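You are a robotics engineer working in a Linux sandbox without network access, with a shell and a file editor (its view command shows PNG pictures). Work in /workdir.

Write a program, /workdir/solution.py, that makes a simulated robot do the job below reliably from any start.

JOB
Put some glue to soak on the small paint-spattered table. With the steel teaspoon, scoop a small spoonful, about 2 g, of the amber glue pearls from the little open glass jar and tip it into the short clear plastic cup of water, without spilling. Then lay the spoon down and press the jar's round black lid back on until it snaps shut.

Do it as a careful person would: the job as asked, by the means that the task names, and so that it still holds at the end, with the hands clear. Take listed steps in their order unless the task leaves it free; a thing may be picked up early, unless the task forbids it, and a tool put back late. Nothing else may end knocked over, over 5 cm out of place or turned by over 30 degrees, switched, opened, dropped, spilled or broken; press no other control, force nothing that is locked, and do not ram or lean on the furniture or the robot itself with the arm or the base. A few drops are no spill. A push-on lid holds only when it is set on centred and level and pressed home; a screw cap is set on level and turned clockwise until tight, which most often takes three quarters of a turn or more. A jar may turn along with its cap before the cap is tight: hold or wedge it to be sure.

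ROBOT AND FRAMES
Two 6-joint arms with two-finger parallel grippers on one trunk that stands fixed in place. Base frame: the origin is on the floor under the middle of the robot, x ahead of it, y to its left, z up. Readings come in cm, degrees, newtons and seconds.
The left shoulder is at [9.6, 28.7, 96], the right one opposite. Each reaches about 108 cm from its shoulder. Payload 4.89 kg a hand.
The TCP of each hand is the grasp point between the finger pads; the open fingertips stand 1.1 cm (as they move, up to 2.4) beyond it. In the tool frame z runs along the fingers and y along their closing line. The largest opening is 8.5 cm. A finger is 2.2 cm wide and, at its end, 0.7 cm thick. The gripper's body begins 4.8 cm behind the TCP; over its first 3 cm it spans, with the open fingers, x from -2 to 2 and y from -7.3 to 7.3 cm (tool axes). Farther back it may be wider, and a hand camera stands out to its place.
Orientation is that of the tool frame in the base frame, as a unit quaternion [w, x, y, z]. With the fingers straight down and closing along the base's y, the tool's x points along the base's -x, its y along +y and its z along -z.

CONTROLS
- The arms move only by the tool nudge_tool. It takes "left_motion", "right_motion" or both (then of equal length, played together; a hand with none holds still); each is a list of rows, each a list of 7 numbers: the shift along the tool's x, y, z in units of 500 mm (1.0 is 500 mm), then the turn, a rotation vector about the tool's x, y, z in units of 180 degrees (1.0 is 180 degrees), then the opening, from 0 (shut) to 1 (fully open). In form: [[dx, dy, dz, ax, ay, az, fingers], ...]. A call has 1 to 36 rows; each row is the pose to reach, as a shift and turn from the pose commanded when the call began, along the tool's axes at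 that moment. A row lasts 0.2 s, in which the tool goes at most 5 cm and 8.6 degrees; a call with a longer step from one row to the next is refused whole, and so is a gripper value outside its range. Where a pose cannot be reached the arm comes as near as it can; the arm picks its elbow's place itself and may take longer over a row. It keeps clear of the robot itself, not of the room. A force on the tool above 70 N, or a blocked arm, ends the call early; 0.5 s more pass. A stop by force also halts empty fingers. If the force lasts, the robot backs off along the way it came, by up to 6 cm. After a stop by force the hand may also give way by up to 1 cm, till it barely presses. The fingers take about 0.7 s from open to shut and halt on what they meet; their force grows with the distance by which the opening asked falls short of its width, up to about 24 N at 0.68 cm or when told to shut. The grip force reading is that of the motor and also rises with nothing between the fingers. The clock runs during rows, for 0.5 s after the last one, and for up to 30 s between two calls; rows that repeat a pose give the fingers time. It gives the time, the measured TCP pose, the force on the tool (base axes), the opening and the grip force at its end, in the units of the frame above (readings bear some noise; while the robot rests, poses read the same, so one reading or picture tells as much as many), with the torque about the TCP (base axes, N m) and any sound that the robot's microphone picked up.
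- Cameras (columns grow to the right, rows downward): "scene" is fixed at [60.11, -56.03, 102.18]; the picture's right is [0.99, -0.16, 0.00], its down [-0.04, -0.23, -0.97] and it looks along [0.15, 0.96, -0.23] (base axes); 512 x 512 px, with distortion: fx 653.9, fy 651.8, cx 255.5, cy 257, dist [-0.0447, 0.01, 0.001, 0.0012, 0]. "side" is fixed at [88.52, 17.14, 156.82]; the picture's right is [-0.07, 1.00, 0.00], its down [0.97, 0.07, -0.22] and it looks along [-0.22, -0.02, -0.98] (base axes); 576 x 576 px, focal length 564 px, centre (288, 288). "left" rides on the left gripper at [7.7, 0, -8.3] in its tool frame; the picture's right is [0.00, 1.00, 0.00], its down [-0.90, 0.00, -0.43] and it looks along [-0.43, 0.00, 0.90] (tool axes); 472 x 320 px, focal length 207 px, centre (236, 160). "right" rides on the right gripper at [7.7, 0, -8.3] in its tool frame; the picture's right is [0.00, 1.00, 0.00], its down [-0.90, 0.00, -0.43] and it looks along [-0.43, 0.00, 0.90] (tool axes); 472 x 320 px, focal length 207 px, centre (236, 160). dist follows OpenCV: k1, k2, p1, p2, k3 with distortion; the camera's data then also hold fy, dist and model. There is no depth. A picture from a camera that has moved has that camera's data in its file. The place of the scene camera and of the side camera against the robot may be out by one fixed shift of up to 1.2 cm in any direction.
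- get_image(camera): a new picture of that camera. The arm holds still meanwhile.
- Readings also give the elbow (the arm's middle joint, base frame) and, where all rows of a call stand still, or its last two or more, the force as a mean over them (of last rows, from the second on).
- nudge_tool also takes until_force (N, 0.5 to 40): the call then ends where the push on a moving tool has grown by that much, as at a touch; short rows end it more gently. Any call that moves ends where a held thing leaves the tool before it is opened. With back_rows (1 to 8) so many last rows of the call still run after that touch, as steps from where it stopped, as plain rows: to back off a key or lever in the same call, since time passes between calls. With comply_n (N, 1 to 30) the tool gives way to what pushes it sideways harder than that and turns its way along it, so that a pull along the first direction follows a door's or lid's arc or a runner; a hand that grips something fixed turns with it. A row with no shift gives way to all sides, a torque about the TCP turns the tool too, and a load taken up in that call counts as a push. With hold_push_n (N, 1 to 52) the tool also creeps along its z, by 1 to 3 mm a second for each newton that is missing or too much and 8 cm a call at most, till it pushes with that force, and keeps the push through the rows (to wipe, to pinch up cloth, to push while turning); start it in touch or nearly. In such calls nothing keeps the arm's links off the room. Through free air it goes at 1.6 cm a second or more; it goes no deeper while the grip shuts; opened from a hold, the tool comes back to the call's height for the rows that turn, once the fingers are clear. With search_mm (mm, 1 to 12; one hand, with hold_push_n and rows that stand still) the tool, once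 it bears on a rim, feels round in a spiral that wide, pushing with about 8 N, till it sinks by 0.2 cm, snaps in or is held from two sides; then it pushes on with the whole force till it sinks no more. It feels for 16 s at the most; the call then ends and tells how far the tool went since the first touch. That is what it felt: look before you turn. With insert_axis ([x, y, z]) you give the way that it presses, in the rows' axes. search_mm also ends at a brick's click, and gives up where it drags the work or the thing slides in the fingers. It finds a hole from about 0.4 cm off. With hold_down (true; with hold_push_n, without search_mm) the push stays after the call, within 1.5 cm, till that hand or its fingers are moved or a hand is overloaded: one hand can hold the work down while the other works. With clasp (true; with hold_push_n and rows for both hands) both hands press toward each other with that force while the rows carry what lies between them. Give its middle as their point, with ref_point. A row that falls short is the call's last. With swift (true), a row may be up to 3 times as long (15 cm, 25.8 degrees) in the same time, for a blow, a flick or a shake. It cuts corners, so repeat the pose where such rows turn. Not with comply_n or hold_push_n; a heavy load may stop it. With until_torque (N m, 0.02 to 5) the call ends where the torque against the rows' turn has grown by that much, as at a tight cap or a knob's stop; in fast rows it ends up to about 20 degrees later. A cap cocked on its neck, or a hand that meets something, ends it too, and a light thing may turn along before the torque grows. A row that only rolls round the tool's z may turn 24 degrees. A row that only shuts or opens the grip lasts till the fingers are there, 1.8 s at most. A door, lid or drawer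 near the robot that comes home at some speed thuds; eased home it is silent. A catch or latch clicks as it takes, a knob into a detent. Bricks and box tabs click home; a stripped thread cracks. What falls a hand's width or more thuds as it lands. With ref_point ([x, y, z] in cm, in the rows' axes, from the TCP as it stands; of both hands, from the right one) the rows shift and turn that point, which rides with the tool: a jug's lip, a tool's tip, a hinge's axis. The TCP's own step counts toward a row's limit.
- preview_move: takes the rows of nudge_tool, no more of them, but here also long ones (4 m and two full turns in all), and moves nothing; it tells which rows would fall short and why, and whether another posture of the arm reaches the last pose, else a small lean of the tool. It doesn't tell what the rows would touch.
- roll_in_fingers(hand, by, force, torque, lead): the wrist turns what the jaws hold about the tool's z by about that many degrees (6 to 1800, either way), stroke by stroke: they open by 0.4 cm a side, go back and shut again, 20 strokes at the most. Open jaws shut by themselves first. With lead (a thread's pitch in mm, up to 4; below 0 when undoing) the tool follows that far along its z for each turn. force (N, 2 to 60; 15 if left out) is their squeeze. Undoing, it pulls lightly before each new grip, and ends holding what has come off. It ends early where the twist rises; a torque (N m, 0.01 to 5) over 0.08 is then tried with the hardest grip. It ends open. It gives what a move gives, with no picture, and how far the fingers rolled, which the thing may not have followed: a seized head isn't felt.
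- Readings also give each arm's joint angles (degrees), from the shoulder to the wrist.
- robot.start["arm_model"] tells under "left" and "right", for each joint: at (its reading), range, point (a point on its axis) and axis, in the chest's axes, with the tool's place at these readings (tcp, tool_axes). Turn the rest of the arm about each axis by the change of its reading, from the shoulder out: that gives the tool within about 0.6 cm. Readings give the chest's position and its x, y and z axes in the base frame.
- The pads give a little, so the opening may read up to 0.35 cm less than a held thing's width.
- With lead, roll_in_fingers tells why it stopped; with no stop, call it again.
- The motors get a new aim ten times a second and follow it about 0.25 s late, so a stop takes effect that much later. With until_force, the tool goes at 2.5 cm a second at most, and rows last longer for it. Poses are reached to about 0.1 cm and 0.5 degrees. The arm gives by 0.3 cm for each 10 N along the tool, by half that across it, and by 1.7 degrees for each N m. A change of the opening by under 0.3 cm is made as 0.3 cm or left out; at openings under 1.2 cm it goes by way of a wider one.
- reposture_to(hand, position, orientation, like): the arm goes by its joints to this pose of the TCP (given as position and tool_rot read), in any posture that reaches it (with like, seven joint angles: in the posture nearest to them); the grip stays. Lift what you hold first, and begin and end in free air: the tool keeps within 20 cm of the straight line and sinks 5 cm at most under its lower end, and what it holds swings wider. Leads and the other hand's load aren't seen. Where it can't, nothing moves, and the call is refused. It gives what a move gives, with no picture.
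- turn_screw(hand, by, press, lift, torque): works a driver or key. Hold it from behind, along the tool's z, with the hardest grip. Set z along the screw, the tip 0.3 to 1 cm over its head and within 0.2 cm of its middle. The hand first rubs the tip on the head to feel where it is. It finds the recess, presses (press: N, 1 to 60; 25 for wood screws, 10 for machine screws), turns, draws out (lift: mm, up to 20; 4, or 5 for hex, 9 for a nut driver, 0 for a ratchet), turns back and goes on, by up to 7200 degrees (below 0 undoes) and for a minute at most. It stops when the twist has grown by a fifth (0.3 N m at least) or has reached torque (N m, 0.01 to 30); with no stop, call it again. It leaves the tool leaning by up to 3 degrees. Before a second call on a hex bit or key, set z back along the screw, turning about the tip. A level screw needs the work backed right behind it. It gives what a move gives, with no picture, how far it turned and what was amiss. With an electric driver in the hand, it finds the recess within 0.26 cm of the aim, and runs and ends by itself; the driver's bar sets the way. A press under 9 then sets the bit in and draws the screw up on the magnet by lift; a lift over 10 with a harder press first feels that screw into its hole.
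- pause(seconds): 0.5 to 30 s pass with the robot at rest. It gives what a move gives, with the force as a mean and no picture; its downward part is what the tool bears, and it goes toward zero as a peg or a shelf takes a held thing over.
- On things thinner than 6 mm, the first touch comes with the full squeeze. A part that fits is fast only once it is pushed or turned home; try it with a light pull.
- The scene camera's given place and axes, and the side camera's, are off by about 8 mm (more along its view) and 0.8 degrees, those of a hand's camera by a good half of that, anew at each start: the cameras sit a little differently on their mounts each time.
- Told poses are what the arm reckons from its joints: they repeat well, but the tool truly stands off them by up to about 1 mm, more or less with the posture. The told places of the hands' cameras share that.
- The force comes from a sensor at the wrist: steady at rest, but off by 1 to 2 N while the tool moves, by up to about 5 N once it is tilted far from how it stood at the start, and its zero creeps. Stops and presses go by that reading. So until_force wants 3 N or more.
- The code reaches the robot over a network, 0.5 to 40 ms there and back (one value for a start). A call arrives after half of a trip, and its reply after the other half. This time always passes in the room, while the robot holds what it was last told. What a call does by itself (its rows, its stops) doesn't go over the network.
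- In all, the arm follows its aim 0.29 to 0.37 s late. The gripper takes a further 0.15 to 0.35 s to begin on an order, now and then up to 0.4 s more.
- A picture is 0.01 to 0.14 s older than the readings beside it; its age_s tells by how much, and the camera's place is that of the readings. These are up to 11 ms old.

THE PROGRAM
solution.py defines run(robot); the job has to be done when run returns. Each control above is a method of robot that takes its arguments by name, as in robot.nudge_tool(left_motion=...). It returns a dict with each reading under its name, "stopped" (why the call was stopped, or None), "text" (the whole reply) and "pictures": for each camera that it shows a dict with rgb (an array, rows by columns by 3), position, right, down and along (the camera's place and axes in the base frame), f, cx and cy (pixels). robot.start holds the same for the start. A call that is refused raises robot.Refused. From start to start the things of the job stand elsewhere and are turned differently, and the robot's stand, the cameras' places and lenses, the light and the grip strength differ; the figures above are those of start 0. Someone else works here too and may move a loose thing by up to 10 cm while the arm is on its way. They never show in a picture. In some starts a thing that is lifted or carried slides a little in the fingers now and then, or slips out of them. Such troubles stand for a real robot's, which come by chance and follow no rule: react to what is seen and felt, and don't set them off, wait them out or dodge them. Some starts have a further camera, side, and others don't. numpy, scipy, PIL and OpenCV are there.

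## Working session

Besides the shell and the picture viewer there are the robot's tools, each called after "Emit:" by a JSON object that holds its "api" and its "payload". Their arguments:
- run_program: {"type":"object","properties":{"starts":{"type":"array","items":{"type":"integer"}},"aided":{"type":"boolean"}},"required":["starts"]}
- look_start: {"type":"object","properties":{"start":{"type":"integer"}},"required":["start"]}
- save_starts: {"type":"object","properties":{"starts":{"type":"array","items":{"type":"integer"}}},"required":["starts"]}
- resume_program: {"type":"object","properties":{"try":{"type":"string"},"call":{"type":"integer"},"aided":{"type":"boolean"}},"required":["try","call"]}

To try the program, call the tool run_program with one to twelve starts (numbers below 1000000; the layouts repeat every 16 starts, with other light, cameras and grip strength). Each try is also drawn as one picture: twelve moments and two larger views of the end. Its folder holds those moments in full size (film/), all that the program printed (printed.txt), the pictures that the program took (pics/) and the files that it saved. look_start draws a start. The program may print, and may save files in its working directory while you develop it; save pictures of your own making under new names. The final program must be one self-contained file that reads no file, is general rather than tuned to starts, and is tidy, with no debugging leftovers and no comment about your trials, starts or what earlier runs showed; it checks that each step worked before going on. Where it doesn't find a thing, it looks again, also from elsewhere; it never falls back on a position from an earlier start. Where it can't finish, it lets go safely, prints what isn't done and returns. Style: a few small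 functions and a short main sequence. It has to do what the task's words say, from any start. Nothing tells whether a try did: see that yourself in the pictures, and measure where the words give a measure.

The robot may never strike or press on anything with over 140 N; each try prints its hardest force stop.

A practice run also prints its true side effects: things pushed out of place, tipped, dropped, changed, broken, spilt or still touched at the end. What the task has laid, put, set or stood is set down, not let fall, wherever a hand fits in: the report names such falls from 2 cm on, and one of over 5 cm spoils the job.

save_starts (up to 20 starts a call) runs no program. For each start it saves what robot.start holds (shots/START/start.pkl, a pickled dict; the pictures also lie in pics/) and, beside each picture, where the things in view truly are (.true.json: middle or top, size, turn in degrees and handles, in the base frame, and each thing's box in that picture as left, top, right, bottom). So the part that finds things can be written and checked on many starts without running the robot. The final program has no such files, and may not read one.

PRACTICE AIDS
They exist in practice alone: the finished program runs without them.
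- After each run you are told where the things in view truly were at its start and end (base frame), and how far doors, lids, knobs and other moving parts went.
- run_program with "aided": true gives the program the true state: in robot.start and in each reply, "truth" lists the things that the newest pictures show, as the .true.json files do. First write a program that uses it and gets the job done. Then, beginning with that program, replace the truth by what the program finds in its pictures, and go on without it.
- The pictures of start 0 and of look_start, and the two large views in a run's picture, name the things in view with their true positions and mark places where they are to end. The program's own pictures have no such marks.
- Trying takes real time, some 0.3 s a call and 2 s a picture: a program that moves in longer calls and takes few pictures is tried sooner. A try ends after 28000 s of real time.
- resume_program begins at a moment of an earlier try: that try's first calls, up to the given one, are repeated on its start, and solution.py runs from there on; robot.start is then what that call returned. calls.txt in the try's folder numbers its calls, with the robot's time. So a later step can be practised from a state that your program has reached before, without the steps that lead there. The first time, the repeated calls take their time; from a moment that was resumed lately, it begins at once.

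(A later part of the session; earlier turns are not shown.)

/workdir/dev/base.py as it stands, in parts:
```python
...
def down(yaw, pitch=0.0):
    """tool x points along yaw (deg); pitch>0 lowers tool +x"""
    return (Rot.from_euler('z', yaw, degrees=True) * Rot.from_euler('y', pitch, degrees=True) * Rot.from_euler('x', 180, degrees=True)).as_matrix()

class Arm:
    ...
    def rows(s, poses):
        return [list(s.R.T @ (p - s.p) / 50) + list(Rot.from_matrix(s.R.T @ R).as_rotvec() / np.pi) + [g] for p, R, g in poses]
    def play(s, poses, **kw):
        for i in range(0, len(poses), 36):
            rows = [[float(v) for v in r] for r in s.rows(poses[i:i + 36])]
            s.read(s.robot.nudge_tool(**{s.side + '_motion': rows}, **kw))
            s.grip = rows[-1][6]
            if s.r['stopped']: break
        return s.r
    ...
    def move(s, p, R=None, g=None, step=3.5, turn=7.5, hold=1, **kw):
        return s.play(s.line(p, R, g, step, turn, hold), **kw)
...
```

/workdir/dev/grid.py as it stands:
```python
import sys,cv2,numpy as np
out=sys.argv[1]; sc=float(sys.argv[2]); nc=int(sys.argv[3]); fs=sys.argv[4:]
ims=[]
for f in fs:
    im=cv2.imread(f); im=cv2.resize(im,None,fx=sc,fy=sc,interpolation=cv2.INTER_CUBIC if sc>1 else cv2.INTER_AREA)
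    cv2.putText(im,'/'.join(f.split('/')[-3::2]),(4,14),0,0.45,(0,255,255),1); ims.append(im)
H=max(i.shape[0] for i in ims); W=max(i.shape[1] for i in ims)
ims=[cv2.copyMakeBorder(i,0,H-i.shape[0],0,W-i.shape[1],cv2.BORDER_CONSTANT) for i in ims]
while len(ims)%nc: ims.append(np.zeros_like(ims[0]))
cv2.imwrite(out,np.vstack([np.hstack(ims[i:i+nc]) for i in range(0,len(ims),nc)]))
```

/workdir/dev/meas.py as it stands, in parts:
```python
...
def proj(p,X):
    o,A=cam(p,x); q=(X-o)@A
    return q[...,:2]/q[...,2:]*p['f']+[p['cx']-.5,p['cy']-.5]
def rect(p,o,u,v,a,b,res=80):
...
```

View /workdir/v.png

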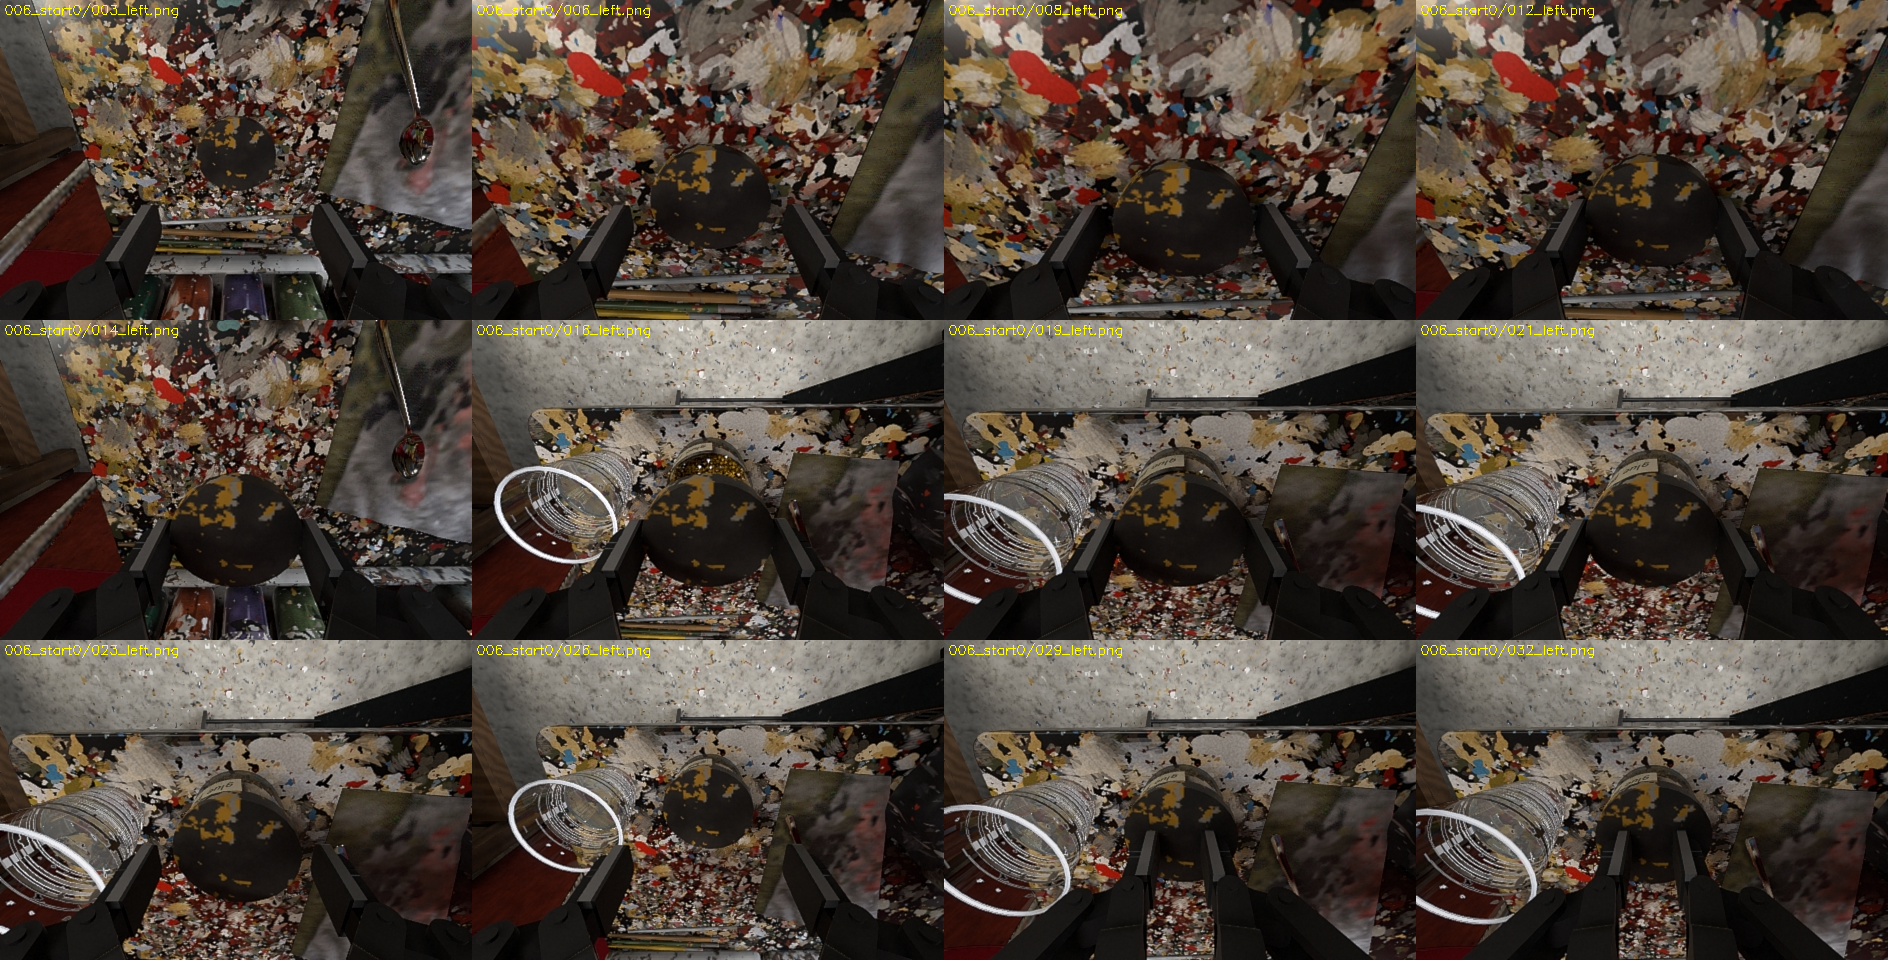

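```bash
cd /workdir; cat > dev/exp4.py <<'E'

def run(robot):
    a = Arm(robot, 'left'); b = Arm(robot, 'right')
    shots = []
    def shot(name, cam='left'):
        r = robot.get_image(camera=cam)
        shots.append((name, r['pictures'][cam], a.p, a.R))
    for tgt in ([100, 20, 85], [80, 20, 85]):
        r = robot.preview_move(left_motion=[[float(v) for v in x] for x in a.rows([(np.array([80., 30, 90]), down(180), 1), (np.array(tgt, float), down(180), 1)])])
        print({k: v for k, v in r.items()})
    r = robot.preview_move(left_motion=[[float(v) for v in x] for x in a.rows([(np.array([80., 30, 90]), down(y), 1) for y in (120, 60, 20, 0, -20)])])
    print(r)
    b.move([48, -18, 108])
    a.move([70, 5, 82], down(180), g=0.3); shot('a', 'scene')
    a.move([70, 5, 82], down(90), g=0.3); shot('b', 'scene')
    a.move([70, 5, 82], down(90), g=1, hold=5); shot('c', 'scene')
    a.move([80, 27, 98], down(180, 15)); shot('d')
    a.move([70, 20, 98], down(240, 25)); shot('e')
    a.move([70, 30, 98], down(120, 25)); shot('f')
    pickle.dump(shots, open('shots.pkl', 'wb'))
E
cat dev/base.py dev/exp4.py > solution.py
```

```text
(no output)
```

Emit:
{"api": "run_program", "payload": {"starts": [0], "aided": true}}

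```text
start 0: the program ran to its end; ended at 21 s after 16 calls; force stops 0; side effects: none; picture: runs/007_start0/film.png
truly, at the start (base frame, cm): teaspoon middle [87.2, 32.5, 67.1], turned 25.0 degrees; glue pearls jar middle [77.7, 21.0, 68.5], turned -48.0 degrees; plastic water cup middle [78.0, 11.0, 69.9], turned -90.0 degrees; square-headed lily slat middle [60.6, 65.9, 98.2], turned 0.0 degrees; coppered lily slat middle [52.5, 65.9, 97.9], turned 0.0 degrees; pale lily slat middle [69.1, 65.9, 98.1], turned 0.0 degrees; water lily slat middle [44.5, 65.9, 97.9], turned 0.0 degrees; paint rag middle [78.3, 45.6, 67.9], its own corners [[70.0, 44.1, 65.7], [83.7, 41.1, 66.4], [86.0, 46.0, 66.4], [73.0, 49.4, 66.1]], 36% lying open; grape slat middle [77.9, 65.9, 98.0], turned 0.0 degrees; laurel slat middle [36.8, 65.8, 97.6], turned 0.0 degrees; rinsing mug middle [86.0, 52.4, 69.6], turned 135.0 degrees; plastic palette middle [89.3, 37.0, 66.2], turned -90.0 degrees; silvered olive slat middle [29.0, 65.8, 97.5], turned 0.0 degrees
truly, at the end (base frame, cm): teaspoon middle [87.2, 32.5, 67.1], turned 25.0 degrees; glue pearls jar middle [77.7, 21.0, 68.5], turned -48.0 degrees; plastic water cup middle [78.0, 11.0, 69.9], turned -90.0 degrees; paint rag middle [78.3, 45.6, 67.9], its own corners [[70.0, 44.1, 65.7], [83.7, 41.1, 66.4], [86.0, 46.0, 66.4], [73.0, 49.4, 66.1]], 36% lying open; pale lily slat middle [69.1, 65.9, 98.1], turned 0.0 degrees; grape slat middle [77.9, 65.9, 98.0], turned 0.0 degrees; square-headed lily slat middle [60.6, 65.9, 98.2], turned 0.0 degrees; plastic palette middle [89.3, 37.0, 66.2], turned -90.0 degrees; rinsing mug middle [86.0, 52.4, 69.6], turned 135.0 degrees; coppered lily slat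 middle [52.5, 65.9, 97.9], turned 0.0 degrees; glue pearls lid middle [93.0, 19.0, 66.6], turned -90.0 degrees; fine brush middle [108.0, 37.3, 84.9], turned 77.0 degrees; picture card middle [108.8, 41.8, 84.5], turned -90.0 degrees; water lily slat middle [44.5, 65.9, 97.9], turned 0.0 degrees
ed olive slat', 'centre': [29.0, 65.8, 97.5], 'size': [7.7, 46.5, 1.9], 'yaw': 0.0, 'tilt': 78, 'foot_top_z': [74.5, 120.5]}], 'pictures': {}}
{'stopped': None, 'text': 'left hand would fall short: row 4 (row 4: joint 6 at its end (1 is at the shoulder); short by 0.1 cm and 3.0 degrees; another posture of the arm reaches the last pose)', 'left hand would fall short': 'row 4 (row 4: joint 6 at its end (1 is at the shoulder); short by 0.1 cm and 3.0 degrees; another posture of the arm reaches the last pose)', 'truth': [{'name': 'teaspoon', 'centre': [87.2, 32.5, 67.1], 'size': [14.0, 2.9, 1.4], 'yaw': 25.0, 'tilt': 1, 'foot_top_z': [66.3, 67.9], 'handles': [[85.4, 31.7, 67.0]]}, {'name': 'glue pearls jar', 'centre': [77.7, 21.0, 68.5], 'size': [6.8, 6.8, 5.0], 'yaw': -48.0, 'tilt': 0, 'foot_top_z': [66.0, 71.0]}, {'name': 'plastic water cup', 'centre': [78.0, 11.0, 69.9], 'size': [7.4, 7.4, 7.8], 'yaw': -90.0, 'tilt': 0, 'foot_top_z': [66.0, 73.8]}, {'name': 'square-headed lily slat', 'centre': [60.6, 65.9, 98.2], 'size': [8.0, 47.9, 1.9], 'yaw': 0.0, 'tilt': 78, 'foot_top_z': [74.5, 121.8]}, {'name': 'coppered lily slat', 'centre': [52.5, 65.9, 97.9], 'size': [7.9, 47.3, 1.9], 'yaw': 0.0, 'tilt': 78, 'foot_top_z': [74.5, 121.3]}, {'name': 'pale lily slat', 'centre': [69.1, 65.9, 98.1], 'size': [8.6, 47.8, 1.9], 'yaw': 0.0, 'tilt': 78, 'foot_top_z': [74.5, 121.7]}, {'name': 'water lily slat', 'centre': [44.5, 65.9, 97.9], 'size': [7.5, 47.3, 1.9], 'yaw': 0.0, 'tilt': 78, 'foot_top_z':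 [74.5, 121.3]}, {'name': 'paint rag', 'centre': [78.3, 45.6, 67.9], 'corners': [[85.9, 47.2, 68.8], [72.1, 52.1, 66.8], [70.0, 44.1, 65.7], [83.7, 41.1, 66.4]], 'top_z': 70.7, 'own_corners': [[70.0, 44.1, 65.7], [83.7, 41.1, 66.4], [86.0, 46.0, 66.4], [73.0, 49.4, 66.1]], 'lies_open': 0.36}, {'name': 'grape slat', 'centre': [77.9, 65.9, 98.0], 'size': [8.6, 47.6, 1.9], 'yaw': 0.0, 'tilt': 78, 'foot_top_z': [74.5, 121.5]}, {'name': 'laurel slat', 'centre': [36.8, 65.8, 97.6], 'size': [7.5, 46.7, 1.9], 'yaw': 0.0, 'tilt': 78, 'foot_top_z': [74.5, 120.7]}, {'name': 'rinsing mug', 'centre': [86.0, 52.4, 69.6], 'size': [11.5, 8.0, 7.2], 'yaw': 135.0, 'tilt': 0, 'foot_top_z': [66.0, 73.2]}, {'name': 'plastic palette', 'centre': [89.3, 37.0, 66.2], 'size': [19.3, 26.9, 0.5], 'yaw': -90.0, 'tilt': 0, 'foot_top_z': [66.0, 66.5]}, {'name': 'silvered olive slat', 'centre': [29.0, 65.8, 97.5], 'size': [7.7, 46.5, 1.9], 'yaw': 0.0, 'tilt': 78, 'foot_top_z': [74.5, 120.5]}], 'pictures': {}}
```

```bash
cd /workdir; cut -c1-330 runs/007_start0/printed.txt; cat > dev/meas2.py <<'E'
import sys; sys.path.insert(0,'dev')
import meas
from meas import *
meas.x=np.zeros(7)
sh=pickle.load(open('runs/007_start0/shots.pkl','rb'))
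ims=[rect(s[1],s[2],np.array([1,0,0]),np.array([0,0,1]),(-13,11),(-4,26),26) for s in sh[:3]]
cv2.imwrite('v.png',np.hstack(ims))
E
python3 dev/meas2.py; python3 dev/grid.py v2.png 1.3 3 $(ls runs/007_start0/pics/*left.png | tail -3)
```

```text
{'stopped': None, 'text': 'left hand would fall short: row 2 (row 2: joint 3 at its end (1 is at the shoulder); short by 5.3 cm and 0.0 degrees; no clear posture reaches the last pose from here; it does with the tool turned by [0.0, -30.0, 0.0] degrees about the base axes)', 'left hand would fall short': 'row 2 (row 2: joint 3 a
{'stopped': None, 'text': 'every row is in reach', 'every row is in reach': '', 'truth': [{'name': 'teaspoon', 'centre': [87.2, 32.5, 67.1], 'size': [14.0, 2.9, 1.4], 'yaw': 25.0, 'tilt': 1, 'foot_top_z': [66.3, 67.9], 'handles': [[85.4, 31.7, 67.0]]}, {'name': 'glue pearls jar', 'centre': [77.7, 21.0, 68.5], 'size': [6.8, 6.8, 
{'stopped': None, 'text': 'left hand would fall short: row 4 (row 4: joint 6 at its end (1 is at the shoulder); short by 0.1 cm and 3.0 degrees; another posture of the arm reaches the last pose)', 'left hand would fall short': 'row 4 (row 4: joint 6 at its end (1 is at the shoulder); short by 0.1 cm and 3.0 degrees; another post
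```

View /workdir/v.png

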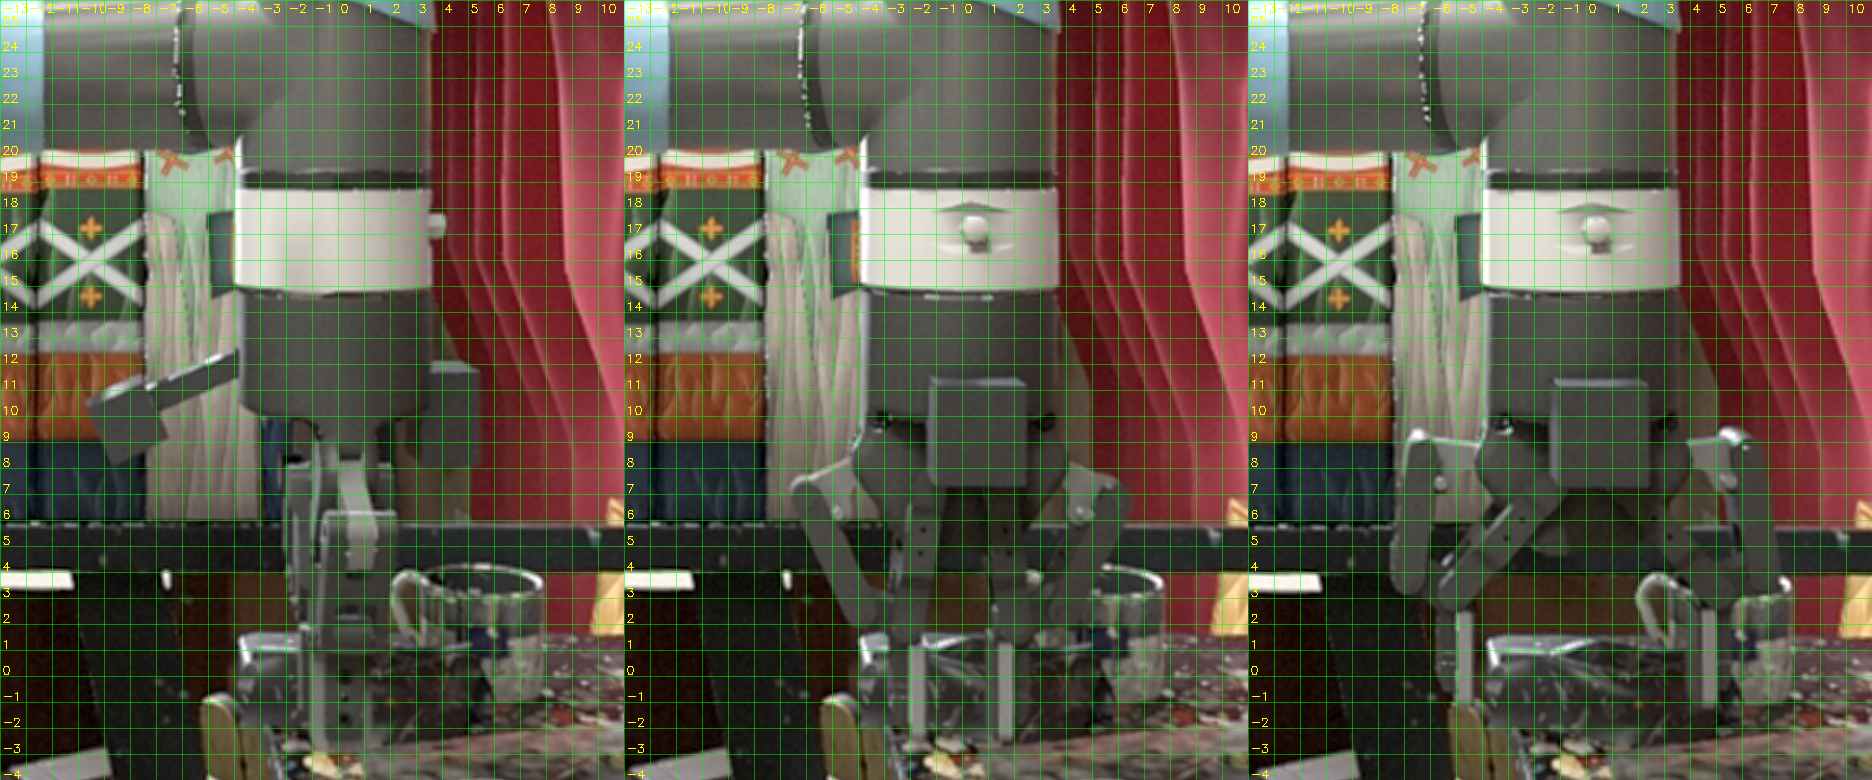

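View /workdir/v2.png

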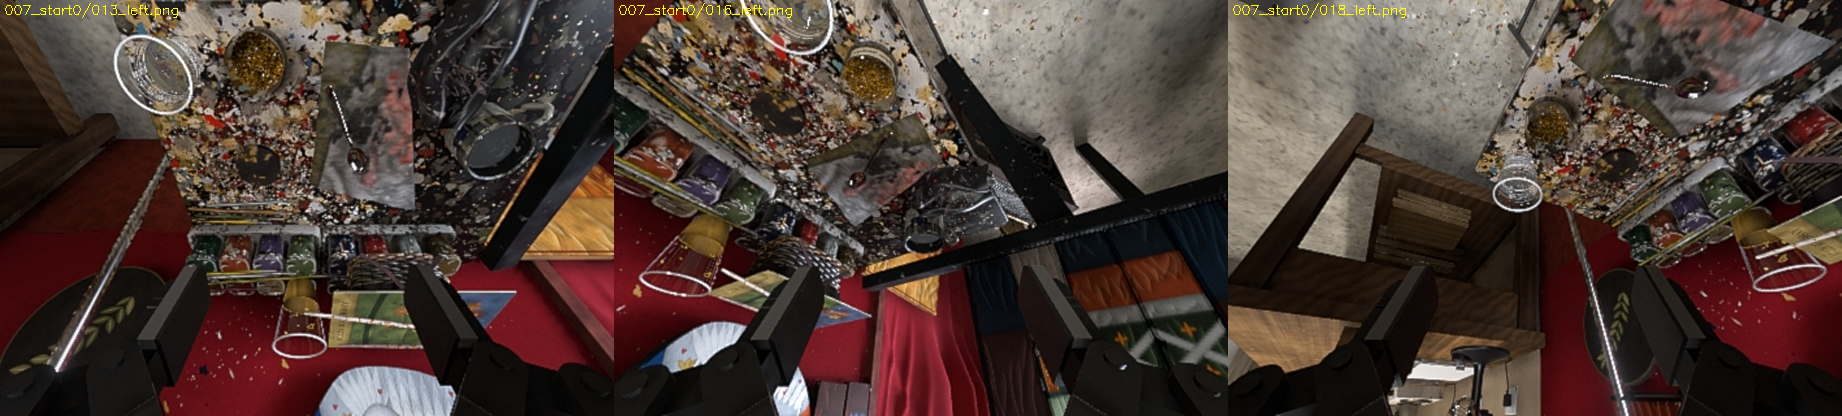

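```bash
cd /workdir; cat > dev/exp5.py <<'E'

def run(robot):
    a = Arm(robot, 'left'); a.grip = 0
    shots = []
    def shot(name, cam='left'):
        r = robot.get_image(camera=cam)
        print(name, a.p, a.r['stopped'], a.width, a.force, [(t['centre'], t['tilt']) for t in r['truth'] if t['name'] in ('teaspoon', 'glue pearls jar')])
        shots.append((name, r['pictures'][cam], a.p, a.R))
    tip = np.array([10.0, 0, 68.81 - 67.42])
    Y = 180; d = np.array([-1.0, 0, 0])
    def pose(o, s, z, th):
        R = down(Y, th)
        return np.array([o[0], o[1], z]) + s * d - R @ tip, R
    def path(o, keys, step=.3, turn=2.5):
        out = []
        for k0, k1 in zip(keys, keys[1:]):
            k0, k1 = np.array(k0, float), np.array(k1, float)
            n = int(np.ceil(max(np.linalg.norm((k1 - k0)[:2]) / step, abs(k1[2] - k0[2]) / turn)))
            out += [pose(o, *(k0 + (k1 - k0) * i / n)) + (0,) for i in range(1, n + 1)]
        return a.play(out + out[-1:])
    j = [77.7, 21.1]
    def bed(name):
        for dx, dy in ((3, 4), (3, -4), (-1, 5), (-1, -5)):
            a.move([j[0] + 6 + dx, j[1] + dy, 77], down(180, 0)); shot(name)
    bed('bed0')
    for k, yy in enumerate((32, 36, 39.5)):
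        a.move(*pose(j, -0.3, 76, 30))
        a.move(*pose(j, -0.3, 72, 65))
        path(j, [(-0.3, 72, 65), (-0.3, 67.2, 65), (1.0, 67.0, 50), (2.6, 67.3, 36)]); shot('in')
        path(j, [(2.6, 67.3, 36), (2.6, 68.5, 25), (2.6, 70, 13), (2.4, 72.5, 0), (2.4, 76, 0)]); shot('load')
        a.move(*pose([82, yy], 0, 76, 0), step=.7, turn=2)
        a.move(*pose([82, yy], 0, 69, 25), step=.5, turn=3)
        path([82, yy], [(0, 69, 25), (-10, 68.5, 65)], step=.4)
        path([82, yy], [(-10, 68.5, 65), (-10, 76, 45)], step=1, turn=6)
        a.move([86, yy-3, 78], down(180, 0))
    for x in (89, 94):
        a.move([x, 31, 72], down(180, 0)); shot('end')
    a.move([86, 31, 78], down(180, 0))
    bed('bed1')
    pickle.dump(shots, open('shots.pkl', 'wb'))
E
cat dev/base.py dev/exp5.py > solution.py
```

```text
(no output)
```

Emit:
{"api": "resume_program", "payload": {"try": "runs/004_start0", "call": 13, "aided": true}}

```text
start 0: the program ran to its end; ended at 147 s after 54 calls; force stops 0; side effects: spilled 10 ml or g; brush was pushed out of place; brush was pushed out of place; spoon is still touched; something was spilt; picture: runs/008_start0/film.png
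truly, at the start (base frame, cm): teaspoon middle [87.2, 32.5, 67.1], turned 25.0 degrees; glue pearls jar middle [77.7, 21.0, 68.5], turned -48.0 degrees; plastic water cup middle [78.0, 11.0, 69.9], turned -90.0 degrees; square-headed lily slat middle [60.6, 65.9, 98.2], turned 0.0 degrees; coppered lily slat middle [52.5, 65.9, 97.9], turned 0.0 degrees; pale lily slat middle [69.1, 65.9, 98.1], turned 0.0 degrees; water lily slat middle [44.5, 65.9, 97.9], turned 0.0 degrees; paint rag middle [78.3, 45.6, 67.9], its own corners [[70.0, 44.1, 65.7], [83.7, 41.1, 66.4], [86.0, 46.0, 66.4], [73.0, 49.4, 66.1]], 36% lying open; grape slat middle [77.9, 65.9, 98.0], turned 0.0 degrees; laurel slat middle [36.8, 65.8, 97.6], turned 0.0 degrees; rinsing mug middle [86.0, 52.4, 69.6], turned 135.0 degrees; plastic palette middle [89.3, 37.0, 66.2], turned -90.0 degrees; silvered olive slat middle [29.0, 65.8, 97.5], turned 0.0 degrees
truly, at the end (base frame, cm): teaspoon middle [79.6, 16.1, 75.2], turned 179.0 degrees; glue pearls jar middle [77.7, 21.0, 68.5], turned -48.0 degrees; plastic water cup middle [78.0, 11.0, 69.9], turned -90.0 degrees; glue pearls lid middle [93.0, 19.0, 66.6], turned -90.0 degrees; fine brush middle [100.9, 17.7, 66.2], turned 94.0 degrees; fine brush middle [102.8, 15.4, 66.4], turned 87.0 degrees; plastic palette middle [89.3, 36.9, 66.2], turned -90.0 degrees; fine brush middle [104.3, 14.9, 66.3], turned 87.0 degrees; fine brush middle [105.5, 13.2, 66.3], turned 87.0 degrees; red ochre pot lid middle [109.6, 13.7, 73.6], turned -89.0 degrees; violet pot lid middle [109.6, 19.7, 73.6], turned -91.0 degrees; red ochre paint pot middle [109.6, 13.7, 70.6], turned -89.0 degrees; violet paint pot middle [109.6, 19.7, 70.6], turned -91.0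 degrees; fine brush middle [110.6, 13.4, 74.2], turned 95.0 degrees; dark green pot lid middle [109.6, 7.8, 73.6], turned -92.0 degrees; green earth pot lid middle [109.6, 25.6, 73.6], turned -88.0 degrees
bed0 [86.74 25.05 76.98] None 0.85 [ 0.1 -0.2 -0.5] [([83.7, 24.9, 75.2], 0), ([77.7, 21.0, 68.5], 0)]
bed0 [86.69 17.1  76.94] None 0.85 [ 0.2  0.5 -0.2] [([83.7, 17.0, 75.2], 0), ([77.7, 21.0, 68.5], 0)]
bed0 [82.68 26.08 77.08] None 0.85 [ 0.3 -0.2 -0.2] [([79.7, 26.0, 75.3], 0), ([77.7, 21.0, 68.5], 0)]
bed0 [82.63 16.12 76.94] None 0.85 [ 0.   0.3 -0.2] [([79.6, 16.0, 75.2], 0), ([77.7, 21.0, 68.5], 0)]
in [82.43 21.11 74.27] None 0.85 [-1.   0.7  1.2] [([81.0, 21.0, 71.1], 36), ([77.7, 21.0, 68.5], 0)]
load [85.29 21.12 77.38] None 0.85 [ 0.2  0.1 -0.4] [([82.3, 21.0, 75.7], 1), ([77.7, 21.0, 68.5], 0)]
in [82.34 21.13 74.27] None 0.85 [-1.6 -0.1  1.4] [([81.0, 21.0, 71.1], 36), ([77.7, 21.0, 68.5], 0)]
load [85.3  21.09 77.38] None 0.85 [ 0.2  0.5 -0.4] [([82.3, 21.0, 75.6], 1), ([77.7, 21.0, 68.5], 0)]
in [82.39 21.09 74.33] None 0.85 [-1.1  0.3  1.2] [([81.0, 21.0, 71.1], 36), ([77.7, 21.0, 68.5], 0)]
load [85.26 21.1  77.34] None 0.85 [-0.1 -0.3 -0.3] [([82.3, 21.0, 75.6], 1), ([77.7, 21.0, 68.5], 0)]
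end [89.08 31.07 71.97] None 0.85 [-0.2 -0.1  0.2] [([86.1, 30.9, 70.2], 1), ([77.7, 21.0, 68.5], 0)]
end [94.03 30.97 71.92] None 0.85 [-0.1 -0.1 -0.2] [([91.0, 30.9, 70.2], 1), ([77.7, 21.0, 68.5], 0)]
bed1 [86.72 25.06 76.94] None 0.85 [0.  0.3 0.2] [([83.7, 25.0, 75.2], 0), ([77.7, 21.0, 68.5], 0)]
bed1 [86.69 17.03 77.05] None 0.85 [-0.1  0.3  0. ] [([83.7, 16.9, 75.3], 1), ([77.7, 21.0, 68.5], 0)]
bed1 [82.71 26.09 77.06] None 0.85 [0.3 0.  0.1] [([79.7, 26.0, 75.3], 1), ([77.7, 21.0, 68.5], 0)]
bed1 [82.61 16.12 76.96] None 0.85 [-0.4  0.2 -0.3] [([79.6, 16.1, 75.2], 1), ([77.7, 21.0, 68.5], 0)]
```

```bash
cd /workdir; d=$(ls -d runs/* | tail -1); python3 dev/grid.py v.png 1.3 3 $(ls $d/pics/*left.png | tail -12 | head -9)
```

```text
(no output)
```

View /workdir/v.png

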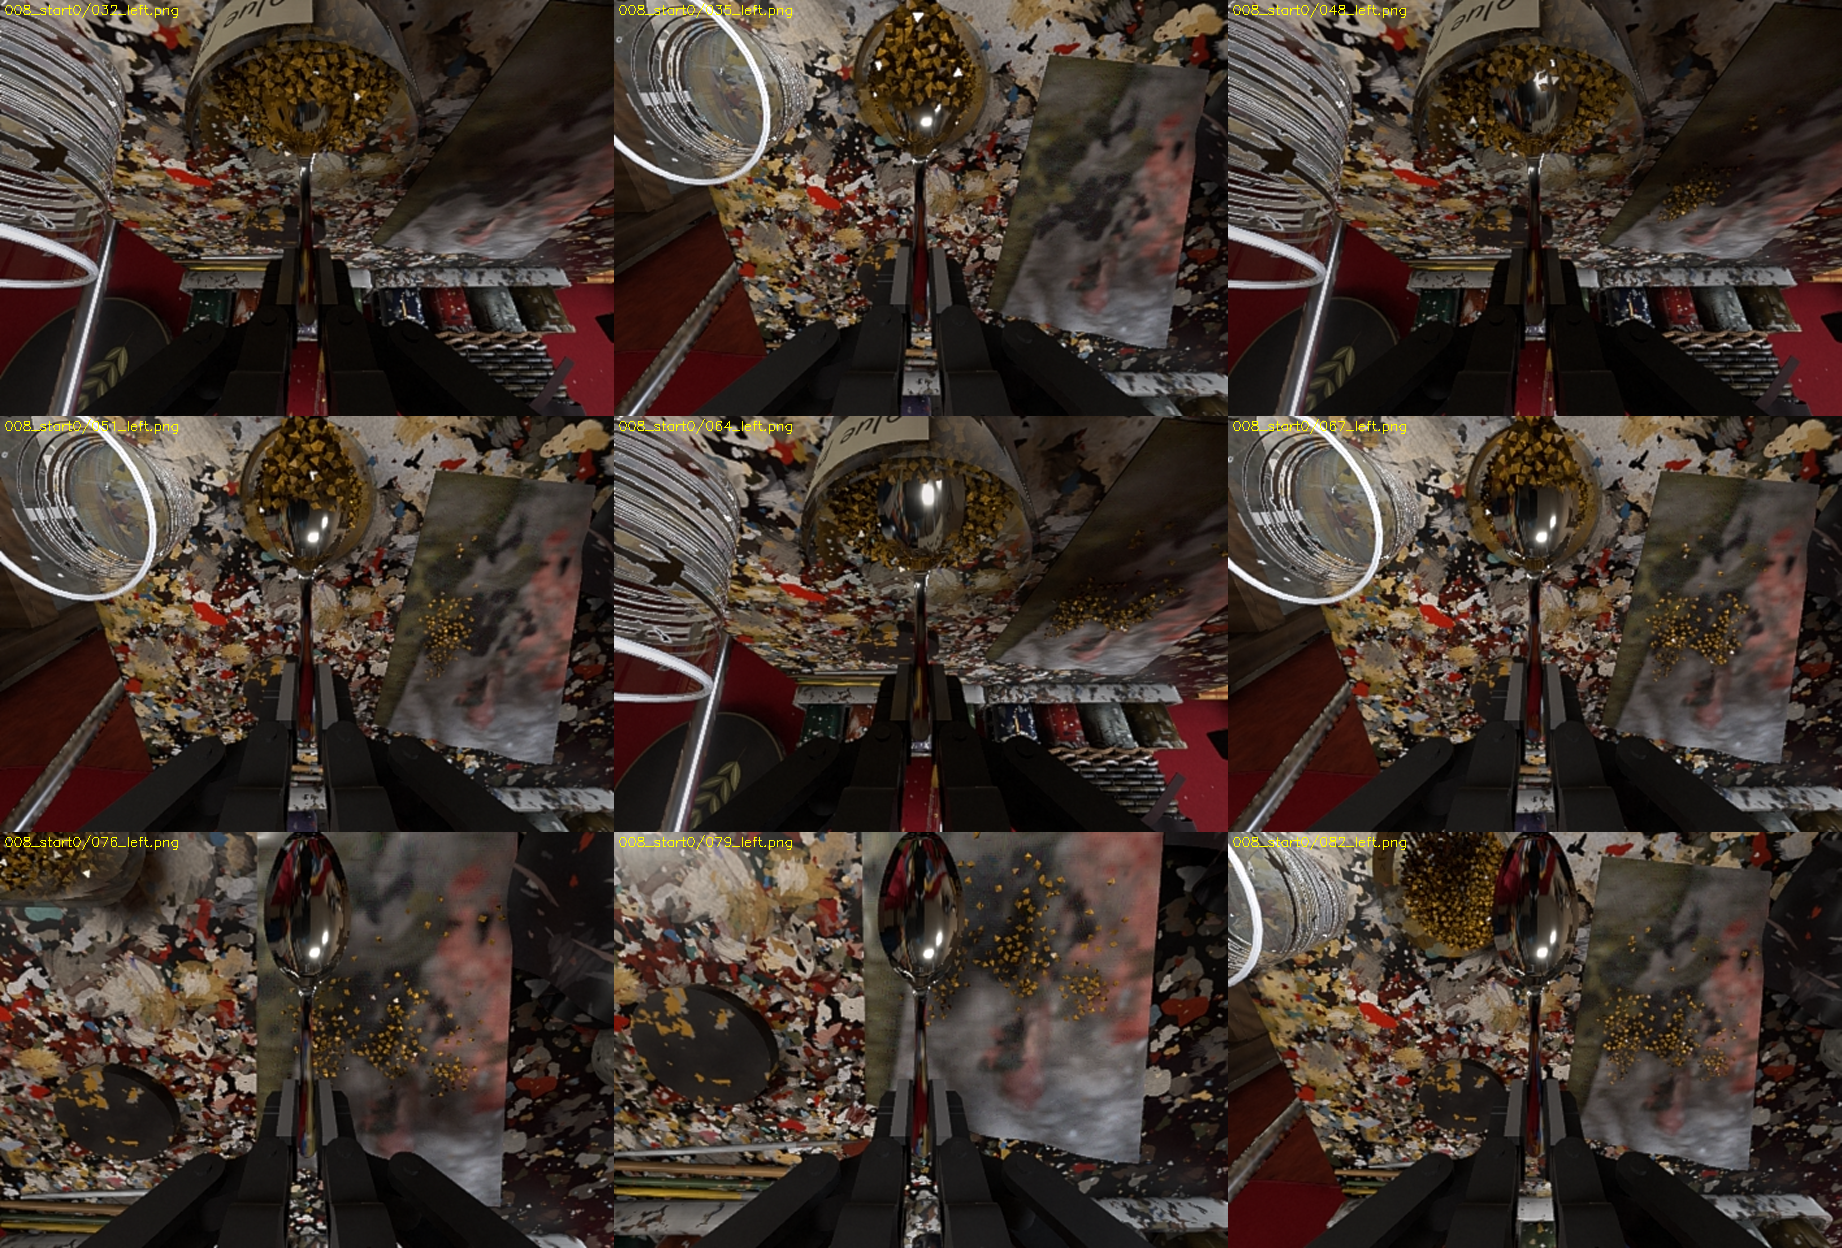

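```bash
cd /workdir; cat > dev/count.py <<'E'
import sys; sys.path.insert(0,'dev')
import meas
from meas import *
sh=pickle.load(open('runs/008_start0/shots.pkl','rb'))
print([s[0] for s in sh])
def orth(p,o,a,b,res=60):
    A,B=np.meshgrid(np.arange(a[0],a[1],1/res),np.arange(b[0],b[1],1/res))
    uv=proj(p,np.array(o)+A[...,None]*[0,1,0]+B[...,None]*[1,0,0]).astype(np.float32)
    im=cv2.remap(p['rgb'],uv[...,0],uv[...,1],cv2.INTER_CUBIC)[...,::-1].copy()
    return np.clip(255*(im/160)**.8,0,255).astype(np.uint8)
ims=[orth(sh[i][1],[80,27,66.5],(0,16),(0,13)) for i in (7,10,11,12)]
cv2.imwrite('v.png',np.vstack([np.hstack(ims[:2]),np.hstack(ims[2:])]))
E
python3 dev/count.py
```

```text
['bed0', 'bed0', 'bed0', 'bed0', 'in', 'load', 'in', 'load', 'in', 'load', 'end', 'end', 'bed1', 'bed1', 'bed1', 'bed1']
```

View /workdir/v.png

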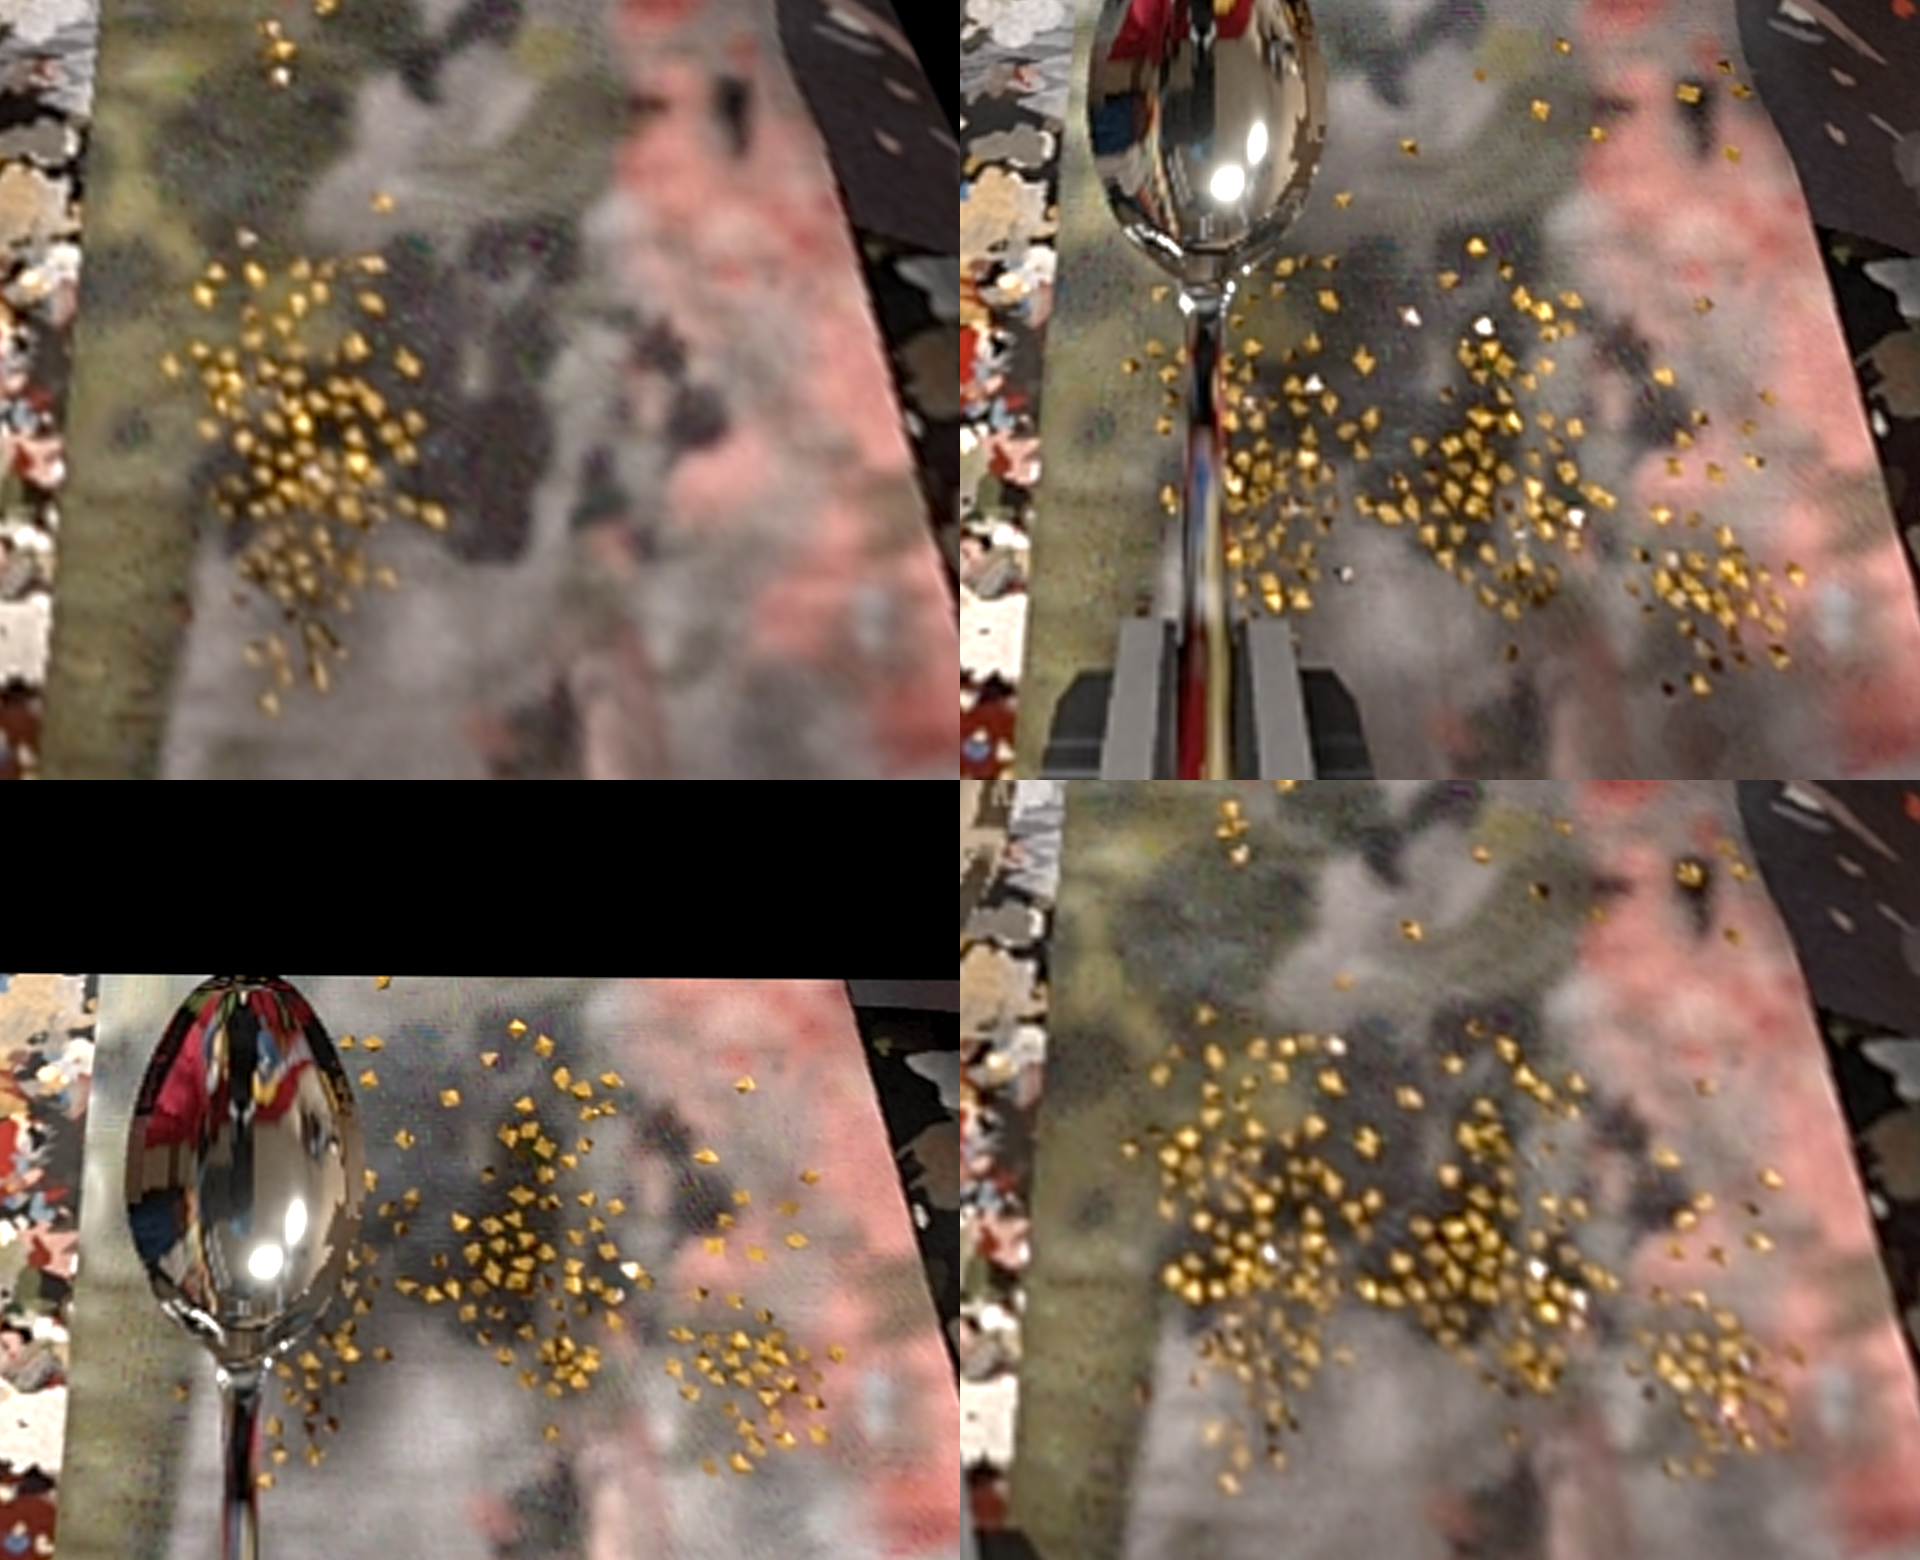

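```bash
cd /workdir; cat > dev/bed.py <<'E'
import sys; sys.path.insert(0,'dev')
import meas
from meas import *
from scipy.ndimage import gaussian_filter as gf
sh=pickle.load(open('runs/008_start0/shots.pkl','rb'))
def hmap(pics,c=(77.7,21.05),res=15):
    g=np.arange(-3.3,3.3,1/res); X,Y=np.meshgrid(g+c[0],g+c[1],indexing='ij')
    zs=np.arange(66.8,70.3,.05); C=[]
    for z in zs:
        N=[];W=[]
        for p in pics:
            uv=proj(p,np.dstack([X,Y,np.full_like(X,z)])).astype(np.float32)
            im=cv2.remap(p['rgb'][...,0].astype(np.float32),uv[...,0],uv[...,1],cv2.INTER_CUBIC)
            im=np.log(np.clip(im,5,200)); im-=gf(im,3); im/=np.sqrt(gf(im**2,4)+1e-3)
            ok=(uv[...,1]>1)&~((abs(uv[...,0]-236)<37)&(uv[...,1]<125))
            N.append(im*ok)
        N=np.array(N); C.append(gf((N.sum(0)**2-(N**2).sum(0)),3))
    C=np.array(C); H=zs[C.argmax(0)]; r=np.hypot(X-c[0],Y-c[1])
    return H,r,C.max(0)
out=[]
for name in ('bed0','bed1'):
    H,r,c=hmap([s[1] for s in sh if s[0]==name])
    print(name,[ (R,round(H[r<R].mean(),3),round(np.median(H[r<R]),3)) for R in (1.5,2,2.5,2.8)])
    out.append(cv2.resize(cv2.applyColorMap(np.clip((H-67.3)/2.2*255,0,255).astype(np.uint8),cv2.COLORMAP_JET)*(r<3.05)[...,None],None,fx=5,fy=5,interpolation=0))
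cv2.imwrite('v.png',np.hstack(out))
E
python3 dev/bed.py
```

```text
bed0 [(1.5, np.float64(68.606), np.float64(68.55)), (2, np.float64(68.55), np.float64(68.55)), (2.5, np.float64(68.551), np.float64(68.5)), (2.8, np.float64(68.541), np.float64(68.5))]
bed1 [(1.5, np.float64(67.575), np.float64(67.45)), (2, np.float64(67.766), np.float64(67.7)), (2.5, np.float64(67.995), np.float64(67.95)), (2.8, np.float64(68.096), np.float64(68.15))]
```

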